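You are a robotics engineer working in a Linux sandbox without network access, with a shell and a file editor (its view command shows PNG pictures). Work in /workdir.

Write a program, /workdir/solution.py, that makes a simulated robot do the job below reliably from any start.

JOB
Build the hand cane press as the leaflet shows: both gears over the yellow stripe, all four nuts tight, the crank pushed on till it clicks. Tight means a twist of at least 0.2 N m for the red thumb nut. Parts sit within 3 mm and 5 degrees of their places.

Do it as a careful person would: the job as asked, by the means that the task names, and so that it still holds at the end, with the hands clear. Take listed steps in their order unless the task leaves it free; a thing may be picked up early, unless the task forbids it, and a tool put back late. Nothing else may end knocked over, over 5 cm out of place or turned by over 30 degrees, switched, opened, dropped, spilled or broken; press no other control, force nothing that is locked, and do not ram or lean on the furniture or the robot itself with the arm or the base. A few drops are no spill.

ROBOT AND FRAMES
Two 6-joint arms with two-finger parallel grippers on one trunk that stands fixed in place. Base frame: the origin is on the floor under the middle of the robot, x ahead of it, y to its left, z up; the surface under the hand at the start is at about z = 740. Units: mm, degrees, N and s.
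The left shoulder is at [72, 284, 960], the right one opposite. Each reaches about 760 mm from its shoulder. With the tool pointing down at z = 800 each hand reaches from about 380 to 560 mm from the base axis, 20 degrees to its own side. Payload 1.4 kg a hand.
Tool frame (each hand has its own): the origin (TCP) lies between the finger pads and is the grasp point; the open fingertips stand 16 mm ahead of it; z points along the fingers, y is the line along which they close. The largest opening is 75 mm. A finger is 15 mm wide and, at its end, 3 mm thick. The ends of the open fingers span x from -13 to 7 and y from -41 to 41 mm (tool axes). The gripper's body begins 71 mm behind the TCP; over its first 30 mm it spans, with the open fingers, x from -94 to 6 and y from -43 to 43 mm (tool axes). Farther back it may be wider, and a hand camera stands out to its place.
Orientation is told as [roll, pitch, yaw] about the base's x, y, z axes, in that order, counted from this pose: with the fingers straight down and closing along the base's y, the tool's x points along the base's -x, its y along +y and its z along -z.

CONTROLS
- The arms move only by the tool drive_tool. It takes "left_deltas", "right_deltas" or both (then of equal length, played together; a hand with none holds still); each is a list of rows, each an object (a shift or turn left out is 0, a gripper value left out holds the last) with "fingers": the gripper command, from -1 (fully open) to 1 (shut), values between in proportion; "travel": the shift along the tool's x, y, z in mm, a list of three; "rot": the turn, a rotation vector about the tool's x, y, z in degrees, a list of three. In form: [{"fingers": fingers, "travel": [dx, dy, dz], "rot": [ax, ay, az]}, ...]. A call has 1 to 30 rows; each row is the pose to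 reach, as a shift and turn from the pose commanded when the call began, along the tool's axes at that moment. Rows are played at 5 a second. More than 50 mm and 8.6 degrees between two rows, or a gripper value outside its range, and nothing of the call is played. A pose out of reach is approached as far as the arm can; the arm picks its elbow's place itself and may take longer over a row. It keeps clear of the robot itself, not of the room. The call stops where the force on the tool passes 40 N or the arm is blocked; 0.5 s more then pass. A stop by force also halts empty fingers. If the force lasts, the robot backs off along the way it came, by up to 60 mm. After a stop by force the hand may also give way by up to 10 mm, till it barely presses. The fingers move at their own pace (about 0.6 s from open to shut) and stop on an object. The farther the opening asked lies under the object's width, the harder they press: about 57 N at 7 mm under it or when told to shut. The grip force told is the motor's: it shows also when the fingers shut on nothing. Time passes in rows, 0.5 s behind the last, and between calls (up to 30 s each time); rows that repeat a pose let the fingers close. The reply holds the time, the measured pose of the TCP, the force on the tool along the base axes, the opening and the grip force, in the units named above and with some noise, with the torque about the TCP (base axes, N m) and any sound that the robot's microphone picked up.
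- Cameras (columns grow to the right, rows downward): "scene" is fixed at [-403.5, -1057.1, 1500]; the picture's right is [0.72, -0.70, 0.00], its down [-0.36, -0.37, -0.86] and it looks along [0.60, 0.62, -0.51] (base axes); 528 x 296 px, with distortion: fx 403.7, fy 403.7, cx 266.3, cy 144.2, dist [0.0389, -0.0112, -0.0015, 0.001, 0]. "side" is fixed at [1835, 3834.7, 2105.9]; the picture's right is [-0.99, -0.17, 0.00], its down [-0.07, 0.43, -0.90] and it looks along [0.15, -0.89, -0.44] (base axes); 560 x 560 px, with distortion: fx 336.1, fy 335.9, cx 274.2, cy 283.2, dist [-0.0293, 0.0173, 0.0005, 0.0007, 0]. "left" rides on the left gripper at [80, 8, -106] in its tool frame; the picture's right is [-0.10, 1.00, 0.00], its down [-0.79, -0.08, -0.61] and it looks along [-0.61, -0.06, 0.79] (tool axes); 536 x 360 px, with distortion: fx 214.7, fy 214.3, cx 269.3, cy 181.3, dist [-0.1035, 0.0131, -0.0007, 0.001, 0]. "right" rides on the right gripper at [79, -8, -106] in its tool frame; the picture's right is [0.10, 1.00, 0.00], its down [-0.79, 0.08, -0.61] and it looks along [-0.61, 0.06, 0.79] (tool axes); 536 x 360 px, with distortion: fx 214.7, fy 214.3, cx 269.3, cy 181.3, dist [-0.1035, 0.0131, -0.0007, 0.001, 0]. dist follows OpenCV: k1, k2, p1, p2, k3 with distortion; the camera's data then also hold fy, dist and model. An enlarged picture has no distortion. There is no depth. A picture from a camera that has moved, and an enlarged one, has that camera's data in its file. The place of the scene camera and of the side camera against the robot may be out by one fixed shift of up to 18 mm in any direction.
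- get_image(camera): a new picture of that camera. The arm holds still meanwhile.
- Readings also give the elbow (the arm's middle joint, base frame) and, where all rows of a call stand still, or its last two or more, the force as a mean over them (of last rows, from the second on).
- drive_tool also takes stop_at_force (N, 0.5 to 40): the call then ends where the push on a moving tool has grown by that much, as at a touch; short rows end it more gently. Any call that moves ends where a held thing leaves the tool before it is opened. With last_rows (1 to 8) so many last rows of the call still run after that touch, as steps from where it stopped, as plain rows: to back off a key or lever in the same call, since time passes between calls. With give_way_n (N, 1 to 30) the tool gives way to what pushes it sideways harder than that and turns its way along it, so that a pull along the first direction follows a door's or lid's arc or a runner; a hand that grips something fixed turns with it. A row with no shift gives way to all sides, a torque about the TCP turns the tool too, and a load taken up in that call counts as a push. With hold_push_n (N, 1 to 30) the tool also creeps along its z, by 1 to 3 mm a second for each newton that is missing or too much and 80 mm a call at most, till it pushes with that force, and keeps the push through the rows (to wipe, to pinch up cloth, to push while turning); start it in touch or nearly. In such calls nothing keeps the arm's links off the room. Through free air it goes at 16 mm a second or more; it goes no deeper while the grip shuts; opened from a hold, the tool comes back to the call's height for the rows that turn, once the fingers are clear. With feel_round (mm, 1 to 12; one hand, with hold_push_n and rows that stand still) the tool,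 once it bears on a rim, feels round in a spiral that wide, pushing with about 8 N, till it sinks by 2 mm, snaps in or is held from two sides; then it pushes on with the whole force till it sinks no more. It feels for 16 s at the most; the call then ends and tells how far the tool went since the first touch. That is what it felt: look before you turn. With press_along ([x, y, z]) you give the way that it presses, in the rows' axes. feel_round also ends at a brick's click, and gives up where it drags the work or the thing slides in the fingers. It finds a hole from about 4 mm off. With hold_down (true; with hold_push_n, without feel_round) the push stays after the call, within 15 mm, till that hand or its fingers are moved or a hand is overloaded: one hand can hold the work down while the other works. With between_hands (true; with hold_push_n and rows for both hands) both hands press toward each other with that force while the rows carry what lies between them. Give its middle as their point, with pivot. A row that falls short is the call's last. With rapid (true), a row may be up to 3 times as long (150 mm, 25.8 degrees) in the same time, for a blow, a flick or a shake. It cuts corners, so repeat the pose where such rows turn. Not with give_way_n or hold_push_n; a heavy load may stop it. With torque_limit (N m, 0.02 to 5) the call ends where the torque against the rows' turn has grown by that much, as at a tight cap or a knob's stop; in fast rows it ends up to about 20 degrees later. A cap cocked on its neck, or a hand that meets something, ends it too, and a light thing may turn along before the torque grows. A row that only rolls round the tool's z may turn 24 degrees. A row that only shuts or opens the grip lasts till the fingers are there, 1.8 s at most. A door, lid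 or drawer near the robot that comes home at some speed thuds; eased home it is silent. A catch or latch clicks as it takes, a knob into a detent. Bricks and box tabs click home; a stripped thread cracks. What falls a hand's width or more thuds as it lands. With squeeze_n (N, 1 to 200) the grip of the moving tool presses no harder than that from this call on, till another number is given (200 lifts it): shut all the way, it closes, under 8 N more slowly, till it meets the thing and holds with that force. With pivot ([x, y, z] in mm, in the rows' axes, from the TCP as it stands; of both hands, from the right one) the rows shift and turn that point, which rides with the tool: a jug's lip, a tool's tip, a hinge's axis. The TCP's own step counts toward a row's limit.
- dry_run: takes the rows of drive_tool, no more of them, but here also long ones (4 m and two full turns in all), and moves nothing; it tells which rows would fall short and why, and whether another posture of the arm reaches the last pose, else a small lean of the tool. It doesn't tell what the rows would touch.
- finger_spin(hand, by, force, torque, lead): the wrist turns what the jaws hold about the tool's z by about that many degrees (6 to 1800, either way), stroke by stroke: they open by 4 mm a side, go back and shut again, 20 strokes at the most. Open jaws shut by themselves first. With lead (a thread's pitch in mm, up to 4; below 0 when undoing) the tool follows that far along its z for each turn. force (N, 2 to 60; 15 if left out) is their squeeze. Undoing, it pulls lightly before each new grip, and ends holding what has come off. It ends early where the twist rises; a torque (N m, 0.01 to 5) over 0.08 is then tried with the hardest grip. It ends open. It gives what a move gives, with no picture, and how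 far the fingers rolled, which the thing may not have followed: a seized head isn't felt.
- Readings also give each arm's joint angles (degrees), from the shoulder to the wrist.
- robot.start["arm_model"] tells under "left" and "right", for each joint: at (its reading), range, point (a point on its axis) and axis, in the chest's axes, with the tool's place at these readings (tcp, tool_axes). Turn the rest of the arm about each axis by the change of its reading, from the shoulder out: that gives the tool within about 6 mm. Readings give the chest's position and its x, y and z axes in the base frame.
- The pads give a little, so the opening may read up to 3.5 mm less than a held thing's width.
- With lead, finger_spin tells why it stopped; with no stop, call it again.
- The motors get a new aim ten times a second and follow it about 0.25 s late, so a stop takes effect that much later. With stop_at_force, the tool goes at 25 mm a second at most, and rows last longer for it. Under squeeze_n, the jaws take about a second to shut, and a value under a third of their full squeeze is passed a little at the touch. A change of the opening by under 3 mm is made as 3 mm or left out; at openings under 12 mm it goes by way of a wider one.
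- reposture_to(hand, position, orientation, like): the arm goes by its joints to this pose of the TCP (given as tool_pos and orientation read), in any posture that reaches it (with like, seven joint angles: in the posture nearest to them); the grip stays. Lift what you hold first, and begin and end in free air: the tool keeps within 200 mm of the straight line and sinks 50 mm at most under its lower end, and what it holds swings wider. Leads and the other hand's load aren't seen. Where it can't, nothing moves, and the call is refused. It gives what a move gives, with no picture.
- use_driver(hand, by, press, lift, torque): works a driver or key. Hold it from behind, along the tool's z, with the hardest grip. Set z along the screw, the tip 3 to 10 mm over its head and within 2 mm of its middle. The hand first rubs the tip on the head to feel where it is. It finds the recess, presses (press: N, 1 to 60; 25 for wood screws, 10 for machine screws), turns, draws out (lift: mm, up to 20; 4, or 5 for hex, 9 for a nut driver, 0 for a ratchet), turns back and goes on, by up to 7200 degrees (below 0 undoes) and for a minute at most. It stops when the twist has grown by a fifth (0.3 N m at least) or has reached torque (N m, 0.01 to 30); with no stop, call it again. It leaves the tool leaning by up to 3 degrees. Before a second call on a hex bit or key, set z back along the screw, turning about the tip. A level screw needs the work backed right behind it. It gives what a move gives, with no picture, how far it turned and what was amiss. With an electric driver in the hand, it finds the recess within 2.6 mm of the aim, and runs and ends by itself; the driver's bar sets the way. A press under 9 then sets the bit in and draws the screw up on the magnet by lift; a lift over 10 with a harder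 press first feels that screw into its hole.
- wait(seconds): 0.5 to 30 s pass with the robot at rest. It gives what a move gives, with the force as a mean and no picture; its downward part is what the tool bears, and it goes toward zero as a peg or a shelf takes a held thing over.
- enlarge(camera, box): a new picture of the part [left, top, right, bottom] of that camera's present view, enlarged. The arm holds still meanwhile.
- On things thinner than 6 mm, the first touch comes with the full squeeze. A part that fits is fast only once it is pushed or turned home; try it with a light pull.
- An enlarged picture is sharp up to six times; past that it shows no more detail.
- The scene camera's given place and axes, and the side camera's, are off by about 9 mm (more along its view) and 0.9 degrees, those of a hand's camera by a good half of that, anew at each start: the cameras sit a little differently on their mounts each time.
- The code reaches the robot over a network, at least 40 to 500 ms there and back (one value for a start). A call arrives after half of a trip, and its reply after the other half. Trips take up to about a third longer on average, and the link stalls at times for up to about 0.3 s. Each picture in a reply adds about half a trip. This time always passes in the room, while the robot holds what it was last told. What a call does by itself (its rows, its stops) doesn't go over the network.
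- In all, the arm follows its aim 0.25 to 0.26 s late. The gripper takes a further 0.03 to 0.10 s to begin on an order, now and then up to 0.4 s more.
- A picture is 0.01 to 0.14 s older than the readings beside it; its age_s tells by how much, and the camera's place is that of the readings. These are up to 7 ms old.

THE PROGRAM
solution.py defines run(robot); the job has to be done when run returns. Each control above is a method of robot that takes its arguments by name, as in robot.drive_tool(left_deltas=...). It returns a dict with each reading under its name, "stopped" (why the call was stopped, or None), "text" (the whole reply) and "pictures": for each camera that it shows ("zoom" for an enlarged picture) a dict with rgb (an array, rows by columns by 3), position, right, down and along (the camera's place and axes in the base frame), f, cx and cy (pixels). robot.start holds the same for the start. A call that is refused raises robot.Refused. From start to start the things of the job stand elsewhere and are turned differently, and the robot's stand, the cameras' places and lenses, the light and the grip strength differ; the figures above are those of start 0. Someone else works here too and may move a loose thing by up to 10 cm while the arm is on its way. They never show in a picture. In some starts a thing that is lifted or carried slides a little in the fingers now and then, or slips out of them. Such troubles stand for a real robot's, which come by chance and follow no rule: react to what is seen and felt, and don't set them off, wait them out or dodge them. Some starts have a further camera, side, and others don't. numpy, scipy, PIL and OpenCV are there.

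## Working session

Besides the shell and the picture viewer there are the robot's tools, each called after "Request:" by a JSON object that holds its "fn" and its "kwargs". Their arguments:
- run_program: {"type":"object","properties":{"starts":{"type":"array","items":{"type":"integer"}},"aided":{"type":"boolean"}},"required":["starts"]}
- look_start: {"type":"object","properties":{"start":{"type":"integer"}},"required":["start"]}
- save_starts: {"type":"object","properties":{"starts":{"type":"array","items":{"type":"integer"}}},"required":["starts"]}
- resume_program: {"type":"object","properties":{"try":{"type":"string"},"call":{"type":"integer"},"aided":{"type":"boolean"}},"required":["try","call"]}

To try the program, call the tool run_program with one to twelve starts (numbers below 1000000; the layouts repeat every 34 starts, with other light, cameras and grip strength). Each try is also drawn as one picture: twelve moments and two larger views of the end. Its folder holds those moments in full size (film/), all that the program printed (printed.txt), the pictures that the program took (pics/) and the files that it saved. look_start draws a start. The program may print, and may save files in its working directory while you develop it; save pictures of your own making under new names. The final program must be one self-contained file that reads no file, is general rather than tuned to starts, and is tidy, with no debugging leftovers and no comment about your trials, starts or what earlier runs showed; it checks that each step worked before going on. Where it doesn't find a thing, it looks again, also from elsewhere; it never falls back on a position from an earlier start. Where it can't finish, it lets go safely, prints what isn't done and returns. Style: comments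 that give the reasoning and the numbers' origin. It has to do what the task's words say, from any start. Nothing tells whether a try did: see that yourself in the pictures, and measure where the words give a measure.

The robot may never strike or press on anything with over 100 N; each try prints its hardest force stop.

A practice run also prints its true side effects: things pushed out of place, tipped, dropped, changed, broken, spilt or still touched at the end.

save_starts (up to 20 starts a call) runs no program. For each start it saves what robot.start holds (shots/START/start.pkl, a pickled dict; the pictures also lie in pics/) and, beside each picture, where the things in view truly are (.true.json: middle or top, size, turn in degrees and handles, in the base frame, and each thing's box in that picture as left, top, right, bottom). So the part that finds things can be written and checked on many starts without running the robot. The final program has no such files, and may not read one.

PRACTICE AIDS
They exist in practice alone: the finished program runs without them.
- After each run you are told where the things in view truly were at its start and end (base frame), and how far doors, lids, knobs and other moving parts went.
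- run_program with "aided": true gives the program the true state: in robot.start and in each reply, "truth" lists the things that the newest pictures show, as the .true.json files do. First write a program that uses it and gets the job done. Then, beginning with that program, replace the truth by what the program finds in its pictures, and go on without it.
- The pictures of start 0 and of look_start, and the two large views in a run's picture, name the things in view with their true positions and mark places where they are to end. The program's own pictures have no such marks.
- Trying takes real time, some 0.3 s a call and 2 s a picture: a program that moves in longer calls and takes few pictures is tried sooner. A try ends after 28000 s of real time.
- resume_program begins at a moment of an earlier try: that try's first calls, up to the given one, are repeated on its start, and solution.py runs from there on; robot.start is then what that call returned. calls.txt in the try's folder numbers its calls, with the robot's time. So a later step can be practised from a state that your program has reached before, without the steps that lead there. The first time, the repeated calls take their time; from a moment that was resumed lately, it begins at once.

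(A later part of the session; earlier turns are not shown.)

```bash
cd /workdir; cat src/60_hand.py src/70_kinds.py src/75_find.py
```

```text
# ----------------------------------------------------------------------------
# One arm with its gripper and camera. All poses here are true ones, as far as
# they are known; the motors' readings differ from them by self.error(q).
# ----------------------------------------------------------------------------
WIDEST = 75.0
# How far each joint's aim has to lead before friction lets it move, in degrees (from the readings).
DEADBAND = np.array([0.3, 0.8, 0.65, 0.6, 0.55, 0.55])
# Shaking the aim to and fro, less each row, leaves the joints in the middle of their dead bands.
# The signs make the joints' effects on the tool partly cancel.
SHAKE = DEADBAND * (1, 1, -1, -1, 1, 1)
FADING = (2.5, -2.2, 1.9, -1.6, 1.3, -1.0, 0.7, 0.0)
GIVE = np.degrees(1 / np.array([80, 80, 80, 10, 10, 10.0]))      # degrees that a joint yields for each N m
FINGER_SHAPES = [Shape([p * (1, s, 1) for p in finger_pieces(0)], pitch=30) for s in (1, -1)]
BODY_SHAPE = Shape([box((-94, 8), (-45, 45), (-101, -65))], pitch=30)


class Hand:
    def __init__(self, robot, name):
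        self.robot, self.name, self.side, self.reply = robot, name, SIDES[name], robot.start
        self.optics = robot.start['pictures'][name]
        self.told_mount = inv(self.read_pose()) @ camera_pose(self.optics)
        self.mount = self.told_mount        # the camera in tool axes
        self.gains = np.ones(3)             # the camera's colour correction
        self.offsets = np.zeros(6)          # true joint angles less read ones
        self.bias = np.zeros(6)             # what the aims must lead by at rest, beyond the load's share
        self.weight = 0.0                   # of the load, in N
        self.command = self.read_pose()
        self.read_q = joints(self.side, self.command)
        self.stopped = None
        self.part, self.held = None, None   # what it carries, and that part's pose in tool axes
        self.width = 0.0                    # the opening when it took that part

    # -- state ---------------------------------------------------------------
    def reading(self, key):
        return np.array(self.reply[f'{self.name}_{key}'], float)

    def read_pose(self):
        axes = Rotation.from_euler('xyz', self.reading('orientation'), degrees=True).as_matrix()
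        return pose(self.reading('tool_pos'), axes @ TOOL_DOWN)

    def error(self, q):
        return self.offsets + sag(q)

    @property
    def q(self):
        return self.read_q + self.error(self.read_q)

    def droop(self, q):
        """How far the motors' aim has to lie beyond posture q to bear the load there."""
        if not self.weight:
            return self.bias
        return self.bias + GIVE * np.degrees(self.weight * levers(self.side, q, self.held[:3, 3]) / 1000)

    @property
    def tool(self):
        return forward(self.side, self.q)

    @property
    def opening(self):
        return float(self.reading('opening'))

    def take(self, reply, command):
        self.reply, self.stopped = reply, reply['stopped']
        self.read_q = joints(self.side, self.read_pose())
        self.command = self.read_pose() if self.stopped else command

    # -- motion --------------------------------------------------------------
    def rows(self, aims, opening=None):
        """drive_tool rows for a list of joint aims, and the command that they end at."""
        poses = forward(self.side, np.array([q - self.error(q) + self.droop(q) for q in aims]))
        rows = [{'travel': D[:3, 3].tolist(), 'rot': rotvec(D[:3, :3]).tolist()} for D in inv(self.command) @ poses]
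        if opening is not None:
            for row in rows:
                row['fingers'] = float(np.clip(1 - 2 * opening / WIDEST, -1, 1))
        return rows, poses[-1]

    def spaced(self, aims):
        """The aims with more put in between where a row would be too long for drive_tool."""
        last = joints(self.side, self.command)
        last, out = last + self.error(last) - self.droop(last), []
        for q in aims:
            for n in itertools.count(1):
                steps = np.linspace(last, q, n + 1)
                T = forward(self.side, steps)
                if norm(np.diff(T[:, :3, 3], axis=0)).max() < 47 and max(
                        norm(rotvec(a[:3, :3].T @ b[:3, :3])) for a, b in zip(T, T[1:])) < 8.1:
                    break
            out += list(steps[1:])
            last = q
        return out

    def play(self, aims, opening=None, **options):
        """Plays joint aims, one a row. False if the robot stopped on the way."""
        aims = self.spaced(aims)
        for i in range(0, len(aims), 30):
            rows, command = self.rows(aims[i:i + 30], opening)
            self.take(self.robot.drive_tool(**{self.name + '_deltas': rows}, **options), command)
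            if self.stopped:
                return False
        return True

    def led(self, path):
        """Aims for a path of joint angles: each joint that has to move is led by its dead band."""
        aims, stuck = [], self.q
        for q in path:
            moves = np.abs(q - stuck) > 0.12
            aims.append(q + DEADBAND * np.sign(q - stuck) * moves)
            stuck = np.where(moves, q, stuck)
        return aims

    def straight(self, start, end, mm=25, degrees=5):
        return joints(self.side, np.array(line(start, end, mm, degrees)))

    def glide(self, T, mm=25, opening=None, **options):
        return self.play(self.led(self.straight(self.tool, T, mm)), opening, **options)

    def settle(self, T, within=1.0, tries=3, fading=FADING):
        """Brings the tool to rest at T by the readings, as near as friction allows. Returns the distance left."""
        q = joints(self.side, T)
        for _ in range(tries):
            if norm(gap(self.tool, T)[:3]) < within or not self.play([q + k * SHAKE for k in fading]):
                break
            self.bias = np.clip(self.bias + 0.6 * (q - self.q), -2, 2)
        return norm(gap(self.tool, T)[:3])

    @staticmethod
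    def squared(held, planned):
        """A part's pose in the hand once the pads have centred it and turned it square to them."""
        R = least_turn(held[:3, :3] @ planned[1, :3], Y_AXIS) @ held[:3, :3]
        pinched = inv(planned)[:3, 3]
        return pose(apply(held, pinched) * (1, 0, 1) - R @ pinched, R)

    def grip(self, opening, **options):
        """Moves the fingers alone; such a row lasts till they are there."""
        row = {'fingers': float(np.clip(1 - 2 * opening / WIDEST, -1, 1))}
        self.take(self.robot.drive_tool(**{self.name + '_deltas': [row]}, **options), self.command)

    def resync(self):
        """Gives the arm an absolute aim where it stands, so that the command is known again."""
        T = self.read_pose()
        angles = Rotation.from_matrix(T[:3, :3] @ TOOL_DOWN).as_euler('xyz', degrees=True)
        self.take(self.robot.reposture_to(hand=self.name, position=T[:3, 3].tolist(), orientation=angles.tolist()), T)

    # -- sight ---------------------------------------------------------------
    def screens(self, tool, grown=1.0):
        half = self.opening / 2
        return [(FINGER_SHAPES[0], tool @ shift(y=half), grown), (FINGER_SHAPES[1], tool @ shift(y=-half), grown),
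                (BODY_SHAPE, tool, 3.0)]

    def look(self, points=None, margin=15):
        """An enlarged picture round the points with so many mm to spare, or of the whole view."""
        size = np.array(self.optics['rgb'].shape[1::-1])
        low, high = np.zeros(2), size
        if points is not None:
            X = apply(inv(self.tool @ self.mount), np.atleast_2d(points))
            depth = np.maximum(X[:, 2:], 40)
            x = np.clip(np.vstack([(X[:, :2] + s * margin) / depth for s in (-1, 1)]), -1.5, 1.5)
            r2, (k1, k2) = np.sum(x * x, axis=1, keepdims=True), self.optics['dist'][:2]
            u = x * (1 + k1 * r2 + k2 * r2 ** 2) * self.optics['f'] + (self.optics['cx'], self.optics['cy'])
            low, high = np.clip(u.min(0), 0, size), np.clip(u.max(0), 0, size)
            half = np.maximum((high - low) / 2, (45, 30))      # six times enlarged is the most that is sharp
            middle = np.clip((low + high) / 2, half, size - half)
            low, high = middle - half, middle + half
        data = self.robot.enlarge(camera=self.name, box=[int(round(v)) for v in (*low, *high)])['pictures']['zoom']
        # The picture's own camera pose is fresher than the last reply's readings.
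        self.read_q = joints(self.side, camera_pose(data) @ inv(self.told_mount))
        tool = self.tool
        return Picture(data, tool @ self.mount, self.screens(tool), self.gains)

    def find_mount(self):
        """Learns where the camera truly sits on the hand from where it sees the fingers."""
        fingers = Shape(mirrored(finger_pieces(self.opening), 'y'))
        tool = self.tool
        picture = self.look(apply(tool, fingers.corners[fingers.corners[:, 2] > -50]), 8)
        picture.screens = [(BODY_SHAPE, tool, 3.0)]
        # The mounts are off by some 5 mm and half a degree.
        T, score, _ = fit(picture, fingers, tool, springs(4, 0.5), (24, 16, 10, 6, 4), 'dark', most=600)
        self.mount = inv(T) @ picture.camera
        return score


def drive_both(hands, aims, openings=(None, None), **options):
    """Plays a list of aims for each hand together; the shorter list waits at its end."""
    aims = [hand.spaced(a) for hand, a in zip(hands, aims)]
    count = max(len(a) for a in aims)
    aims = [a + a[-1:] * (count - len(a)) for a in aims]
    for i in range(0, count, 30):
        calls = [hand.rows(a[i:i + 30], o) for hand, a, o in zip(hands, aims, openings)]
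        reply = hands[0].robot.drive_tool(**{h.name + '_deltas': rows for h, (rows, _) in zip(hands, calls)}, **options)
        for hand, (_, command) in zip(hands, calls):
            hand.take(reply, command)
        if reply['stopped']:
            return False
    return True


# ----------------------------------------------------------------------------
# The kinds of part: how they look, how they may lie, and how to hold them
# ----------------------------------------------------------------------------
X_AXIS, Y_AXIS = np.eye(3)[:2]
HALF_TURN = [np.eye(4), turn('z', 180)]
ANY_SIDE_UP = HALF_TURN + [turn('x', 180), turn('y', 180)]


def all_round(axis):
    return [turn(axis, a) for a in range(0, 360, 15)]


class Kind:
    """weight: in N. sure: a likeness that only a true fit reaches. twins: the turns that leave the part as it was.
    ups: its directions that point up when it rests flat."""

    def __init__(self, name, count, weight, shape, colour, sure, twins, ups):
        self.name, self.count, self.weight, self.shape, self.colour = name, count, weight, shape, colour
        self.sure, self.twins = sure, np.array(twins)
        self.rests = [least_turn(np.array(up) + 1e-6, UP) for up in ups]
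        self.flat = self.distinct([rot('z', a) @ R for R in self.rests for a in range(0, 360, 6)], 4)
        self.tilted = None

    def distinct(self, turns, degrees):
        """Thins out a list of turns, so that no two, twins counted, lie closer than so many degrees."""
        kept = turns[0][None]
        for R in turns[1:]:
            traces = (R @ self.twins[:, :3, :3]).reshape(-1, 9) @ kept.reshape(-1, 9).T
            if traces.max() < 1 + 2 * np.cos(np.radians(degrees + 7.5 * (len(self.twins) > 4))):
                kept = np.concatenate([kept, R[None]])
        return kept

    def any_way(self):
        """Turns that cover all the ways in which it might lean."""
        if self.tilted is None:
            slim = self.shape.radius > 45      # a long part leans by little, but its heading matters more
            leans = [rot('x', a) @ rot('y', b) for a in (-16, 0, 16) for b in (-8, 0, 8)]
            turns = ([R @ lean for R in self.flat for lean in leans] if slim else
                     list(Rotation.random(3000, random_state=0).as_matrix()))
            self.tilted = self.distinct(turns, 6 if slim else 15)
        return self.tilted

    def lowest(self, R):
        """The height of its lowest point above its origin, for a turn or a stack of them."""
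        return (R[..., 2, :] @ self.shape.corners.T).min(-1)


PAN = Kind('pan', 1, 0.6, pan_shape(), 'grey', 0.73, HALF_TURN, [UP, -UP, Y_AXIS])
STRAINER = Kind('strainer', 1, 0.5, strainer_shape(), 'grey', 0.74, HALF_TURN, [UP])
BRASS = Kind('brass block', 2, 1.7, block_shape(13.8, 1, 0), 'brass', 0.68, HALF_TURN, [UP, -UP, X_AXIS, Y_AXIS])
WHITE = Kind('white block', 2, 0.5, block_shape(26.8, 1, 1), 'white', 0.69, ANY_SIDE_UP, [UP, X_AXIS, Y_AXIS])
BLACK = Kind('black block', 2, 0.3, block_shape(12.8, 0, 1), 'dark', 0.72, HALF_TURN, [UP, -UP, X_AXIS, Y_AXIS])
SHORT = Kind('short roller', 2, 5.5, roller_shape(77.5), 'grey or dark', 0.6, all_round('x'), [UP])
LONG = Kind('long roller', 1, 5.8, roller_shape(103), 'grey or dark', 0.6, all_round('x'), [UP])
BRIDGE = Kind('bridge', 2, 0.7, bridge_shape(), 'grey', 0.74, ANY_SIDE_UP, [UP, X_AXIS])
NUT = Kind('nut', 4, 0.2, nut_shape(), 'red', 0.72, all_round('z'), [UP, -UP, X_AXIS])
FEED = Kind('feed plate', 1, 0.3, feed_shape(), 'yellow', 0.62, HALF_TURN, [UP, -UP, Y_AXIS])
CRANK = Kind('crank', 1, 1.0, crank_shape(), 'green or red', 0.58, [np.eye(4)], [X_AXIS, Y_AXIS, -Y_AXIS])
# The order of search, the plainest to see first. Both rollers are sought as short ones and told apart later.
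KINDS = [FEED, CRANK, NUT, BRASS, SHORT, PAN, STRAINER, WHITE, BRIDGE, BLACK]
FRAME = frame_shape()


# ----------------------------------------------------------------------------
# Recognising parts in a picture
# ----------------------------------------------------------------------------
def likeness(picture, kind, T, screens=()):
    """How well the picture bears out a part at pose T, from 0 to 1, and the share of it that is in view."""
    edges = Edges(picture, kind.shape, T, 3, kind.colour, screens)
    seen = kind.shape.seen_skin(apply(inv(T), picture.eye), 150)
    skin = apply(T, kind.shape.skin[seen[kind.shape.coloured(seen, T[2, :3])]])
    skin = skin[picture.shows(skin, screens)]
    if edges.count < 20 or len(skin) < 10:
        return 0.0, 0.0
    met = (edges.weight * np.exp(-0.5 * (edges.offset / 1.2) ** 2)).sum(1)
    met = met / (met + 0.1)
    tint = sample(picture.colour(kind.colour), picture.project(skin)[0][None]).mean()
    rim = edges.outline / (edges.outline.sum() + 1)
    around = sample(picture.colour(kind.colour), (edges.u + 5 * edges.n)[None])[0] @ rim
    return (met.mean() + met @ rim) / 2 * (0.4 + 0.6 * tint) * (1 - 0.3 * ramp(around, 0.25, 0.6)), edges.share


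def refine(picture, kind, T, stiffness, mm, screens=(), belief=None):
    """Fits a part whose edges may lie so many mm off in the picture."""
    reach = mm * picture.f / picture.project(apply(T, kind.shape.middle))[1]
    reaches = np.geomspace(max(reach, 4), 3, 3 + (reach > 12)).astype(int)
    return fit(picture, kind.shape, T, stiffness, reaches, kind.colour, screens, belief, 200)[0]


def recognise(picture, kind, pixel, screens=()):
    """The best (likeness, pose) for a part of this kind that lies on the table at about this pixel."""
    shape, best = kind.shape, (0.0, None)
    foot = TABLE_Z + (13 if kind in (SHORT, LONG) else BOARD / 2)      # rollers lie in cradles
    for leaning in (False, True):
        turns = kind.any_way() if leaning else kind.flat
        middles = turns @ shape.middle
        poses = np.tile(np.eye(4), (len(turns), 1, 1))
        poses[:, :3, :3] = turns
        poses[:, :3, 3] = picture.on_level(np.tile(pixel, (len(turns), 1)), foot - kind.lowest(turns) + middles[:, 2]) - middles
        for T in guesses(picture, shape, kind.colour, poses, 0.5, 8 if leaning else 4, 0.08):
            T[:3, 3] += (picture.eye - T[:3, 3]) * (foot - kind.lowest(T[:3, :3]) - T[2, 3]) / (picture.eye - T[:3, 3])[2]
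            T = refine(picture, kind, T, springs((10, 10, 4), 10 if leaning else (1, 1, 10)), 0.1 * shape.radius + 2, screens)
            score, share = likeness(picture, kind, T, screens)
            # Most parts lie flat and the right way up; a part that is mostly hidden proves little.
            score *= min(1, 0.1 + share) * (1 - 0.04 * leaning - 0.08 * ramp((T @ kind.twins)[:, 2, 2].max(), 0.7, -0.5))
            score *= 1 - 0.5 * ramp(abs(T[2, 3] + kind.lowest(T[:3, :3]) - foot), 10, 25)
            if score > best[0]:
                best = (score, T)
        if best[0] > kind.sure + 0.05 or best[0] < 0.25:
            break
    return best


def outline_mask(picture, shape, T):
    mask = np.zeros(picture.size[::-1], np.uint8)
    for piece in shape.pieces:
        u, depth = picture.project(apply(T, piece))
        if depth.min() > 20:
            cv2.fillConvexPoly(mask, cv2.convexHull(np.clip(u, -5000, 5000).round().astype(np.int32)), 1)
    spare = int(np.clip(4 * picture.f / picture.project(apply(T, shape.middle))[1], 1, 20))      # 4 mm
    return cv2.dilate(mask, np.ones((2 * spare + 1,) * 2)) > 0


def spots(picture, kind, zone, most):
    """Pixels in the zone (a mask) round which there is enough of the kind's colour to be such a part."""
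    scale = 0.25
    tint = picture.shrunk(picture.colour(kind.colour) * zone, scale)
    rows, columns = np.indices(tint.shape)
    pixels = (np.dstack([columns, rows]) + 0.5) / scale - 0.5
    per_mm = scale * picture.f / picture.project(picture.on_level(pixels, TABLE_Z + 20))[1]
    sides = np.sort(np.ptp(kind.shape.corners, axis=0))
    sigma = 0.5 * kind.shape.radius * np.median(per_mm)
    # The colour's area within a Gaussian window, against that of the part's smallest face.
    area = cv2.GaussianBlur(tint / per_mm ** 2, (0, 0), sigma, borderType=cv2.BORDER_CONSTANT) * 2 * np.pi * sigma ** 2
    found = []
    while len(found) < most and area.max() > 0.3 * sides[0] * sides[1]:
        at = np.unravel_index(area.argmax(), area.shape)
        found.append(pixels[at])
        area[np.hypot(rows - at[0], columns - at[1]) < 1.1 * kind.shape.radius * per_mm[at]] = 0
    return found


class Part:
    def __init__(self, kind, T):
        self.kind, self.pose, self.fitted = kind, T, False

    @property
    def middle(self):
        return apply(self.pose, self.kind.shape.middle)

    def overlaps(self, other):
        """Whether the two would fill the same room, so that one of them is a mistake."""
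        small, large = sorted((self, other), key=lambda part: part.kind.shape.radius)
        points = apply(inv(large.pose) @ small.pose, small.kind.shape.skin[::5])
        return np.mean(large.kind.shape.distance(points) < 3) > 0.3


class Ground:
    """The table top and the two boards as convex outlines in the base's x and y, from their colours."""
    CELL = 3.0

    def __init__(self, pictures, bench):
        self.bench = bench
        cells = np.stack(np.meshgrid(np.arange(-570, 570, self.CELL), np.arange(-390, 240, self.CELL), [BOARD / 2]), -1)[:, :, 0]
        self.cells = apply(bench, cells)
        votes = np.zeros((3,) + cells.shape[:2])
        for picture in pictures:
            u, depth = picture.project(self.cells)
            hidden = np.any([outline_mask(picture, shape, T) for shape, T, _ in picture.screens + [(FRAME, bench, 0)]], axis=0)
            weight = picture.inside(u) * (1 - sample(hidden.astype(np.float32), u)) * (300 / np.maximum(depth, 150)) ** 4
            votes += weight * np.array([np.ones_like(weight), *[sample(picture.colour(c), u) for c in ('wood', 'board')]])
        seen, wood, board = votes
        board = self.patches(board > 0.5 * seen + 0.01, 5)
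        self.boards = [self.rectangle(self.cells[half]) for half in (board & (cells[..., 0] < 0), board & (cells[..., 0] > 0))
                       if half.sum() * self.CELL ** 2 > 100 ** 2]
        self.table = cv2.convexHull(self.cells[board | self.patches(wood > 0.5 * seen + 0.01, 11)][:, :2].astype(np.float32))[:, 0]

    def patches(self, mask, thinnest):
        """A mask without streaks under so many cells wide, and without patches under 60 mm square."""
        mask = cv2.morphologyEx(mask.astype(np.uint8), cv2.MORPH_CLOSE, np.ones((3, 3)))
        labels, stats = cv2.connectedComponentsWithStats(cv2.morphologyEx(mask, cv2.MORPH_OPEN, np.ones((thinnest,) * 2)))[1:3]
        return (labels > 0) & (stats[:, 4] * self.CELL ** 2 > 60 ** 2)[labels]

    @staticmethod
    def rectangle(points):
        """The rectangle round the points along whose sides most of them lie; parts may hide its corners."""
        turns = rot('z', np.arange(0, 90, 0.5))[:, :2, :2]
        turned = points[::3, :2] @ turns
        low, high = turned.min(1), turned.max(1)
        k = ((turned < low[:, None] + 10) | (turned > high[:, None] - 10)).sum((1, 2)).argmax()
        return np.array([low[k], (high[k, 0], low[k, 1]), high[k], (low[k, 0], high[k, 1])]) @ turns[k].T

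    @staticmethod
    def within(outline, points):
        """How far points lie inside a convex outline, in mm."""
        inward = unit((np.roll(outline, -1, axis=0) - outline) @ [[0, 1], [-1, 0]])
        inward *= np.sign(np.sum((outline.mean(0) - outline) * inward, axis=1))[:, None]
        return (points[..., :2] @ inward.T - np.sum(outline * inward, axis=1)).min(-1)

    def on_board(self, points):
        return np.max([self.within(b, points) for b in self.boards] + [np.full(points.shape[:-1], -1e3)], axis=0)

    def height(self, points):
        """The level of what lies beneath; a board's edge is known to a few mm only."""
        return TABLE_Z + BOARD * ramp(self.on_board(points), -5, -1)

    def beyond(self, points):
        """How far points lie behind the far edge of the nearer board, where the leaflet and the wall begin."""
        local = apply(inv(self.bench), points)
        ends = [apply(inv(self.bench), np.c_[b, np.zeros(4)]) for b in self.boards]
        far = [max([e[:, 1].max() for e in ends if s * e[:, 0].mean() > 0] + [80]) for s in (-1, 1)]
        return local[..., 1] - np.where(local[..., 0] < -150, far[0], far[1])

    def zone(self, picture):
        """The pixels in which a part that lies on the table could show."""
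        points = picture.on_level(np.dstack(np.indices(picture.size[::-1])[::-1]), TABLE_Z + 15)
        return (self.within(self.table, points) > -15) & (self.beyond(points) < 25)


def long_end(pictures, T):
    """How much steel shows where only the long roller has a shaft; the two are alike otherwise."""
    steel = [0.5]
    for picture in pictures:
        if picture.shows(apply(T, [(-50, 0, 0), (100, 0, 0)])).all():
            end = apply(refine(picture, SHORT, T, springs(5, 2), 6), [(x, 0, 0) for x in range(84, 101, 2)])
            steel.append(sample(picture.colour(SHORT.colour), picture.project(end)[0][None]).mean())
    return np.mean(steel)


def find_parts(pictures, ground, press, known):
    """Looks for all parts that are not among the known ones; returns those found."""
    zones, screens, parts = [ground.zone(picture) for picture in pictures], [], list(known)

    def explain(shape, T):
        screens.append((shape, T, 1.0))
        for picture, zone in zip(pictures, zones):
            zone &= ~outline_mask(picture, shape, T)

    for picture, zone in zip(pictures, zones):
        for shape, T, _ in picture.screens:
            zone &= ~outline_mask(picture, shape, T)
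    for shape, T in [(FRAME, press)] + [(part.kind.shape, part.pose) for part in known]:
        explain(shape, T)
    for kind in KINDS:
        missing = kind.count - sum(kind is (SHORT if part.kind is LONG else part.kind) for part in parts)
        if not missing:
            continue
        # Spots far from a picture's border go first: there the whole part shows.
        places = [(picture, u) for picture, zone in zip(pictures, zones) for u in spots(picture, kind, zone, missing + 2)]
        places.sort(key=lambda place: -np.minimum(place[1], place[0].size - place[1]).min() / place[0].f)
        found = []
        for picture, u in places:
            sure = [part for score, part in found if score > kind.sure]
            if len(sure) >= missing:
                break
            if any(outline_mask(picture, kind.shape, part.pose)[int(u[1]), int(u[0])] for part in sure):
                continue
            score, T = recognise(picture, kind, u, screens)
            if (score > kind.sure - 0.2 and ground.within(ground.table, T[:3, 3]) > -8
                    and not any(Part(kind, T).overlaps(other) for other in parts)):
                rivals = [entry for entry in found if Part(kind, T).overlaps(entry[1])]
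                if all(score > entry[0] for entry in rivals):
                    found = [entry for entry in found if entry not in rivals] + [(score, Part(kind, T))]
        for score, part in sorted(found, key=lambda entry: -entry[0])[:missing]:
            parts.append(part)
            explain(kind.shape, part.pose)
    rollers = [part for part in parts[len(known):] if part.kind is SHORT]
    if rollers and not any(part.kind is LONG for part in known):
        ends = [long_end(pictures, part.pose) for part in rollers]
        if max(ends) > 0.5 or sum(part.kind is SHORT for part in parts) == 2:
            rollers[np.argmax(ends)].kind = LONG
    return parts[len(known):]
```

```bash
cd /workdir; cat src/80_grips.py src/85_plan.py
```

```text
# ----------------------------------------------------------------------------
# The room that a hand takes up, the grips on each kind of part, and the parts' places
# ----------------------------------------------------------------------------
PLAY = 5.0        # room between each open finger and the part
AMPLE = 8.0       # more clearance than this makes no difference


def hand_samples():
    """Points on one finger, and on the rest of the hand, each with the margin it needs as a fourth column."""
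    tip = prism('z', [16], [(-6, 0), (6, 0), (6, 3), (-6, 3)])      # the fingertips stand 16 mm ahead of the TCP
    first, *others = finger_pieces(0)
    end, root = Shape([np.vstack([tip, first]), others[0]], pitch=4), Shape(others[1:], pitch=9)
    finger = [np.vstack([s.points[s.sharp], s.skin]) for s in (end, root)]
    finger = np.vstack([np.c_[p, np.full(len(p), margin)] for p, margin in zip(finger, (0.5, 1.5))])
    body = Shape([box((-91, 4), (-40, 40), (-98, -72))], pitch=9)
    rest = [(np.vstack([body.points, body.skin]), 5), (lathe('z', [(z, 22) for z in range(-110, -200, -15)], (-44, 0), 10), 12),
            (np.linspace((-20, 0, -124), (80, 0, -116), 12), 8), ([(86, y, -114) for y in (-8, 8)], 14)]      # wrist, camera
    return finger, np.vstack([np.c_[p, np.full(len(p), margin)] for p, margin in rest])


FINGER_SAMPLES, BODY_SAMPLES = hand_samples()
HAND_SAMPLES = np.vstack([FINGER_SAMPLES, FINGER_SAMPLES * (1, -1, 1, 1), BODY_SAMPLES]).astype(np.float32)
HAND_OPENS = np.repeat(np.float32([0.5, -0.5, 0]), [len(FINGER_SAMPLES), len(FINGER_SAMPLES), len(BODY_SAMPLES)])


def hand_points(tools, openings):
    tools = np.asarray(tools, np.float32)
    points = HAND_SAMPLES[:, :3] @ tools[:, :3, :3].transpose(0, 2, 1) + tools[:, None, :3, 3]
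    return points + (np.float32(openings).reshape(-1, 1) * HAND_OPENS)[..., None] * tools[:, None, :3, 1]


def room(points, margins, solids):
    """For each row of points, the least distance to the solids less the points' margins, at most AMPLE."""
    out = np.full(len(points), AMPLE)
    reach = AMPLE + margins
    for shape, T in solids:
        corners = apply(T, shape.probes)
        rows, columns = np.nonzero(points[..., 2] - reach < corners[:, 2].max())
        near = points[rows, columns]
        for k in (0, 1):
            keep = np.abs(near[:, k] - corners[:, k].mean()) < np.ptp(corners[:, k]) / 2 + reach[columns]
            rows, columns, near = rows[keep], columns[keep], near[keep]
        for i in range(0, len(rows), 20000):
            part = slice(i, i + 20000)
            np.minimum.at(out, rows[part], shape.distance(apply(inv(T), near[part])) - margins[columns[part]])
    return out


def pinches(point, across, down, width, angles, backs, cost=0.0):
    """Grips that close along across, at point. The fingers point along down, turned about across by each
    of the angles; the TCP stays so many mm (backs) short of the point. Each is (tool pose, width, cost)."""
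    for a, (rank, back), side in itertools.product(angles, enumerate(backs), (1, -1)):
        y, z = side * np.array(across), from_rotvec(np.array(across) * a) @ down
        yield pose(point - back * z, np.array([np.cross(y, z), y, z]).T), width, cost + 0.6 * rank


def give_grips(kind, *families):
    """Keeps the grips that differ and in which only the pads touch the part. kind.grips[i, j] is grip i on twin j."""
    tools, widths, costs = [np.array(a) for a in zip(*itertools.chain(*families))]
    free = room(hand_points(tools, widths + 4), HAND_SAMPLES[:, 3], [(kind.shape, np.eye(4))]) > 0
    kept = []
    for i in np.flatnonzero(free):
        if not kept or np.abs((kind.twins @ tools[i])[:, None] - tools[kept]).max((2, 3)).min() > 0.01:
            kept.append(i)
    kind.grips, kind.widths, kind.grip_costs = kind.twins @ tools[kept][:, None], widths[kept], costs[kept]


def block_grips(half):
    """Across the faces, as it goes between the posts; or across a flange, to stand it up."""
    return (pinches((0, 0, half - 13.8), X_AXIS, -UP, 25, range(-180, 180, 10), (4, 8, 13)),
            pinches((10.6, 0, half - 13.8), Y_AXIS, -X_AXIS, 40, range(-105, 106, 15), (0, 4), 2))


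def roller_grips():
    """Across the body. The gear draws the centre of weight some 10 mm its way."""
    return [pinches((x, 0, 0), Y_AXIS, -UP, 46, range(-50, 51, 10), (2,), ((x + 10) / 25) ** 2) for x in range(-40, 41, 10)]


for block, half in ((BRASS, 13.8), (WHITE, 26.8), (BLACK, 12.8)):
    give_grips(block, *block_grips(half))
for roller in (SHORT, LONG):
    give_grips(roller, *roller_grips())
give_grips(NUT, pinches((0, 0, 3), Y_AXIS, -UP, 25, range(-180, 180, 10), (6, 8, 10)))
give_grips(BRIDGE, *[pinches((0, y, 3), X_AXIS, -UP, 22, range(-70, 71, 10), (6, 8.5, 11), y / 10) for y in (0, 15)])
give_grips(FEED, pinches((0, 0, 3), X_AXIS, -UP, 48, range(-70, 71, 10), (5, 7.5)),
           pinches((21, 0, 0), Y_AXIS, -UP, 31, range(-180, 180, 15), (3, 6), 2))
give_grips(PAN, *[pinches((x, 0, 2), Y_AXIS, -UP, 56, range(-50, 51, 10), (5, 8), (x / 35) ** 2) for x in range(0, 45, 4)])
give_grips(STRAINER, pinches((0, 0, 7), X_AXIS, -UP, 40, range(-60, 61, 10), (8.5, 11)),
           pinches((0, 0, 7), Y_AXIS, -UP, 3, range(-50, 51, 10), (8.5, 11), 1))
give_grips(CRANK, *[pinches((15, 0, 0), rot('x', a) @ Y_AXIS, -X_AXIS, 25, range(-120, 121, 15), (3, 6)) for a in range(0, 180, 30)],
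           pinches((12, 0, 0), X_AXIS, -UP, 24, range(-150, 151, 15), (3, 6), 3),
           *[pinches((36, 0, -73), a, -X_AXIS, 20, range(-135, 136, 15), (5, 8), 4) for a in (Y_AXIS, UP)])


class Place:
    """Where a part belongs, in press axes. way: the offsets from there along which it comes in, the farthest
    first; the hand looks and corrects at those listed in stations. drop: how far it may slide down by itself."""

    def __init__(self, kind, where, way, stations, drop=0.0):
        self.kind, self.pose, self.way, self.stations, self.drop = kind, pose(where), np.array(way, float), stations, drop
        self.part = None


def from_above(kind, where, mouths, drop=0.0):
    """mouths: the heights of its underside at which to look; it starts clear of the studs."""
    foot = where[2] + kind.lowest(np.eye(3))
    return Place(kind, where, [(0, 0, z - foot) for z in (STUD_TOP + 22, *mouths)], range(1, len(mouths) + 1), drop)


def leaflet():
    """The leaflet's steps in their order, each a list of places. The heights stack up from the parts' sizes."""
    sides, mouth = (CHEEK_X, -CHEEK_X), POST_TOP + 6
    return [[Place(PAN, (0, 0, FLOOR_TOP + 13.3), [(0, -85, 150), (0, 0, 146), (0, 0, 12)], [1, 2], 3)],
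            [from_above(STRAINER, (0, 0, FLOOR_TOP + 12), (mouth + 4, FLOOR_TOP + 36), 3)],
            [from_above(BRASS, (x, 0, WALL_TOP + 14), (mouth,), 80) for x in sides],
            [from_above(SHORT, (0, 0, WALL_TOP + 28), (mouth, WALL_TOP + 32), 3)],
            [from_above(WHITE, (x, 0, WALL_TOP + 55), (mouth,), 30) for x in sides],
            [from_above(LONG, (0, 0, WALL_TOP + 82), (mouth, WALL_TOP + 86), 3)],
            [from_above(BLACK, (x, 0, WALL_TOP + 95), (mouth,), 22) for x in sides],
            [from_above(BRIDGE, (x, 0, POST_TOP + 7), (STUD_TOP + 5,), 3) for x in sides],
            [from_above(NUT, (x, y, POST_TOP + 22), (STUD_TOP + 5,)) for y in (STUD_Y, -STUD_Y) for x in sides],
            [Place(FEED, (0, PIN_Y, PIER_TOP + 12), [(0, -35, 110), (0, -35, 30), (0, -3, 24)], [2], 3)],
            [Place(CRANK, (86, 0, WALL_TOP + 82), [(45, 0, 60), (45, 0, 0), (25, 0, 0)], [2])]]


# ----------------------------------------------------------------------------
# Planning: which hand takes a part how, and where it is put down on the way
# ----------------------------------------------------------------------------
HOVER = 60.0      # above a grip, the fingertips then clear the tallest loose part
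CRADLES = Shape(mirrored([box((56, 68), (-18, 18), (-32, 0))], 'x'), pitch=10)


def strain(q):
    """The cost of a posture: it grows toward the joints' limits."""
    s = slack(q)
    return np.where(s > 4, (np.maximum(14 - s, 0) / 5) ** 2, np.inf)


def tightness(clearance):
    return np.where(clearance > 0, 4 * (1 - clearance / AMPLE) ** 2, np.inf)


def lifted(tools, mm):
    """Tool poses raised by so many mm, in the plane of the pads so that they slide off what they held."""
    out = np.array(tools)
    y = out[..., :3, 1]
    out[..., :3, 3] += mm * unit(UP - y[..., 2:] * y)
    return out


class World:
    """What is known to lie where."""

    def __init__(self, press, ground):
        self.press, self.ground, self.parts, self.fixtures = press, ground, [], []

    def solids(self, *without, press=None):
        press = self.press if press is None else press
        return ([(FRAME, press)] + self.fixtures +
                [(p.kind.shape, press @ p.pose if p.fitted else p.pose) for p in self.parts if p not in without])

    def hovering(self, kind, T):
        """How far a part at pose T would be above the table or board."""
        corners = apply(T, kind.shape.corners)
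        return (corners[:, 2] - self.ground.height(corners)).min()

    def clearance(self, side, tools, openings, solids, load=None, spare=0.0):
        """Of the hand and forearm at each tool pose, and of the points (tool axes) of what it holds.

        It is reckoned up to AMPLE + spare.
        """
        q = joints(side, tools)
        reach, height = wrist_point(q)
        wrist = shoulder(side) + rot('z', q[:, 0])[..., 0] * (reach[:, None] + 20) + UP * height[:, None]
        knuckle = tools[:, :3, 3] - HAND * tools[:, :3, 2] - TCP_OFF_AXIS * tools[:, :3, 0]
        points, margins = [hand_points(tools, openings), np.stack([wrist, knuckle], 1)], [HAND_SAMPLES[:, 3], [48, 48]]
        if load is not None:
            points.append(load @ tools[:, :3, :3].transpose(0, 2, 1) + tools[:, None, :3, 3])
            margins.append(np.full(len(load), 3))
        points, margins = np.concatenate(points, 1).astype(np.float32), np.concatenate(margins)
        out = room(points, margins + spare, solids) + spare
        rows, columns = np.nonzero(points[..., 2] - margins < TABLE_Z + BOARD + AMPLE + spare)
        low = points[rows, columns]
        # A fingertip that brushes the table does no harm, so less room is wanted there.
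        np.minimum.at(out, rows, 3 * (low[:, 2] - margins[columns] - self.ground.height(low)))
        # The leaflet leans back by about a third of its height.
        some = points[:, ::7]
        return np.minimum(out, (25 + 0.35 * (some[..., 2] - TABLE_Z) - self.ground.beyond(some)).min(1))

    def reach_costs(self, side, kind, T):
        """The cost of each grip on a part at rest at pose T (or a stack of poses), whatever is in the way."""
        tools = T[..., None, None, :, :] @ kind.grips
        cost = np.full(tools.shape[:-2], np.inf)
        down = (tools[..., 2, 2] < -0.15) & (np.abs(tools[..., 2, 1]) < 0.9)
        tools = tools[down]
        cost[down] = (np.maximum(strain(joints(side, tools)), strain(joints(side, lifted(tools, HOVER))))
                      + (1 + tools[:, 2, 2]) ** 2 * 4)
        return cost

    def table_costs(self, side, kind, T, solids, wanted=True):
        """As reach_costs for the wanted grips, with the solids and the table in the way."""
        cost = np.where(np.reshape(wanted, (-1, 1)), self.reach_costs(side, kind, T), np.inf)
        for mm in (0, 25, HOVER):
            i, j = np.nonzero(cost < np.inf)
            if len(i):
                tight = tightness(self.clearance(side, lifted(T @ kind.grips[i, j], mm), kind.widths[i] + 2 * PLAY, solids))
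                cost[i, j] += tight if mm == 0 else 0.2 * tight
        return cost

    def place_costs(self, side, place, press):
        """The cost of each grip for fitting a part, and how far above its place the hand has to let go."""
        kind, solids = place.kind, [(FRAME, press)] + [(p.kind.shape, press @ p.pose) for p in self.parts if p.fitted]
        corners = [*place.way, np.zeros(3)]
        offsets = np.vstack([np.linspace(a, b, int(norm(b - a) / (6 if place.drop > 10 else 15)) + 2)[1:]
                             for a, b in zip(corners, corners[1:])])
        cost = np.zeros(kind.grips.shape[:2])
        drop, going = np.full(cost.shape, np.inf), np.ones(cost.shape, bool)
        for offset in [place.way[0], *offsets]:
            i, j = np.nonzero(going)
            tools = press @ shift(*offset) @ place.pose @ kind.grips[i, j]
            here = strain(joints(side, tools)) + np.where(tools[:, 2, 2] < 0.1, 0, np.inf)
            ok = here < np.inf
            if ok.any():
                here[ok] += tightness(self.clearance(side, tools[ok], kind.widths[i[ok]] + 7, solids) + 0.5)
            ok = here < (np.where(norm(offset) < place.drop, 2 + cost[i, j], np.inf) if place.drop > 10 else np.inf)
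            going[i, j] = ok
            cost[i[ok], j[ok]], drop[i[ok], j[ok]] = np.maximum(cost[i, j], here)[ok], norm(offset)
        return np.where(drop <= place.drop + 0.1, cost + drop / 15, np.inf), drop

    def free_spots(self, kind, solids):
        """Level spots well inside the table's edge that are clear of the solids: (cost, place), the best first."""
        ground, radius = self.ground, kind.shape.radius
        spots = ground.cells[::5, ::5].reshape(-1, 3).copy()
        spots = spots[(ground.within(ground.table, spots) > radius + 15) & (ground.beyond(spots) < -radius)
                      & (np.abs(ground.on_board(spots)) > min(radius, 55) + 3)]
        spots[:, 2] = ground.height(spots)
        clear = np.min([shape.distance(apply(inv(T), spots + (0, 0, z))) for shape, T in solids for z in (5, 25)], axis=0) - radius
        cost = (np.maximum(55 - clear, 0) / 20) ** 2 + (norm(spots[:, :2] - (400, 0)) / 250) ** 2
        found = []
        for k in np.argsort(cost):
            if clear[k] > 6 and len(found) < 16 and all(norm(spots[k] - other) > 40 for _, other in found):
                found.append((cost[k], spots[k]))
        return found

    def stopover(self, part, starts, ends, keep_out=()):
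        """Where to put a part down so that a hand can take it to its place from there.

        starts and ends: for each side, the costs of the grips for taking it now and for fitting it. If no
        one stop will do, it is brought more upright. Returns (cost, side, pose, that side's grip costs there).
        """
        kind, solids = part.kind, self.solids(part) + list(keep_out)
        rests = kind.flat[::1 if len(kind.twins) > 4 else 3]
        spots = self.free_spots(kind, solids)
        if not spots:
            return None
        poses = np.array([pose(spot - R @ kind.shape.middle * (1, 1, 0) - UP * kind.lowest(R), R) for _, spot in spots for R in rests])
        upright = (poses[:, None] @ kind.twins)[..., 2, 2].max(1)
        extra = np.repeat([cost for cost, _ in spots], len(rests)) + 3 * (1 - upright)
        first = {side: cost.min(1) + kind.grip_costs for side, cost in starts.items()}
        last = {side: cost.min(1) + kind.grip_costs for side, cost in ends.items()}

        def total(there):
            down = np.min([(first[side] + there[side].min(-1)).min(-1) for side in there], axis=0)
            onward = np.min([(last[side] + there[side].min(-1)).min(-1) for side in there], axis=0)
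            return down + np.minimum(onward, 60)

        bounds = extra + np.concatenate([total({side: self.reach_costs(side, kind, some) for side in starts})
                                         for some in np.array_split(poses, len(poses) // 40 + 1)])
        best, tried = (np.inf,), np.zeros(len(spots))
        for k in np.argsort(bounds):
            if bounds[k] > best[0] - 3 or tried.sum() >= 30:
                break
            if tried[k // len(rests)] < 4:
                tried[k // len(rests)] += 1
                there = {side: self.table_costs(side, kind, poses[k], solids, np.minimum(first[side], last[side]) < np.inf)
                         for side in starts}
                if extra[k] + total(there) < best[0]:
                    side = min(there, key=lambda side: (first[side] + there[side].min(1)).min())
                    best = (extra[k] + total(there), side, poses[k], there[side])
        return best if best[0] < np.inf else None
```

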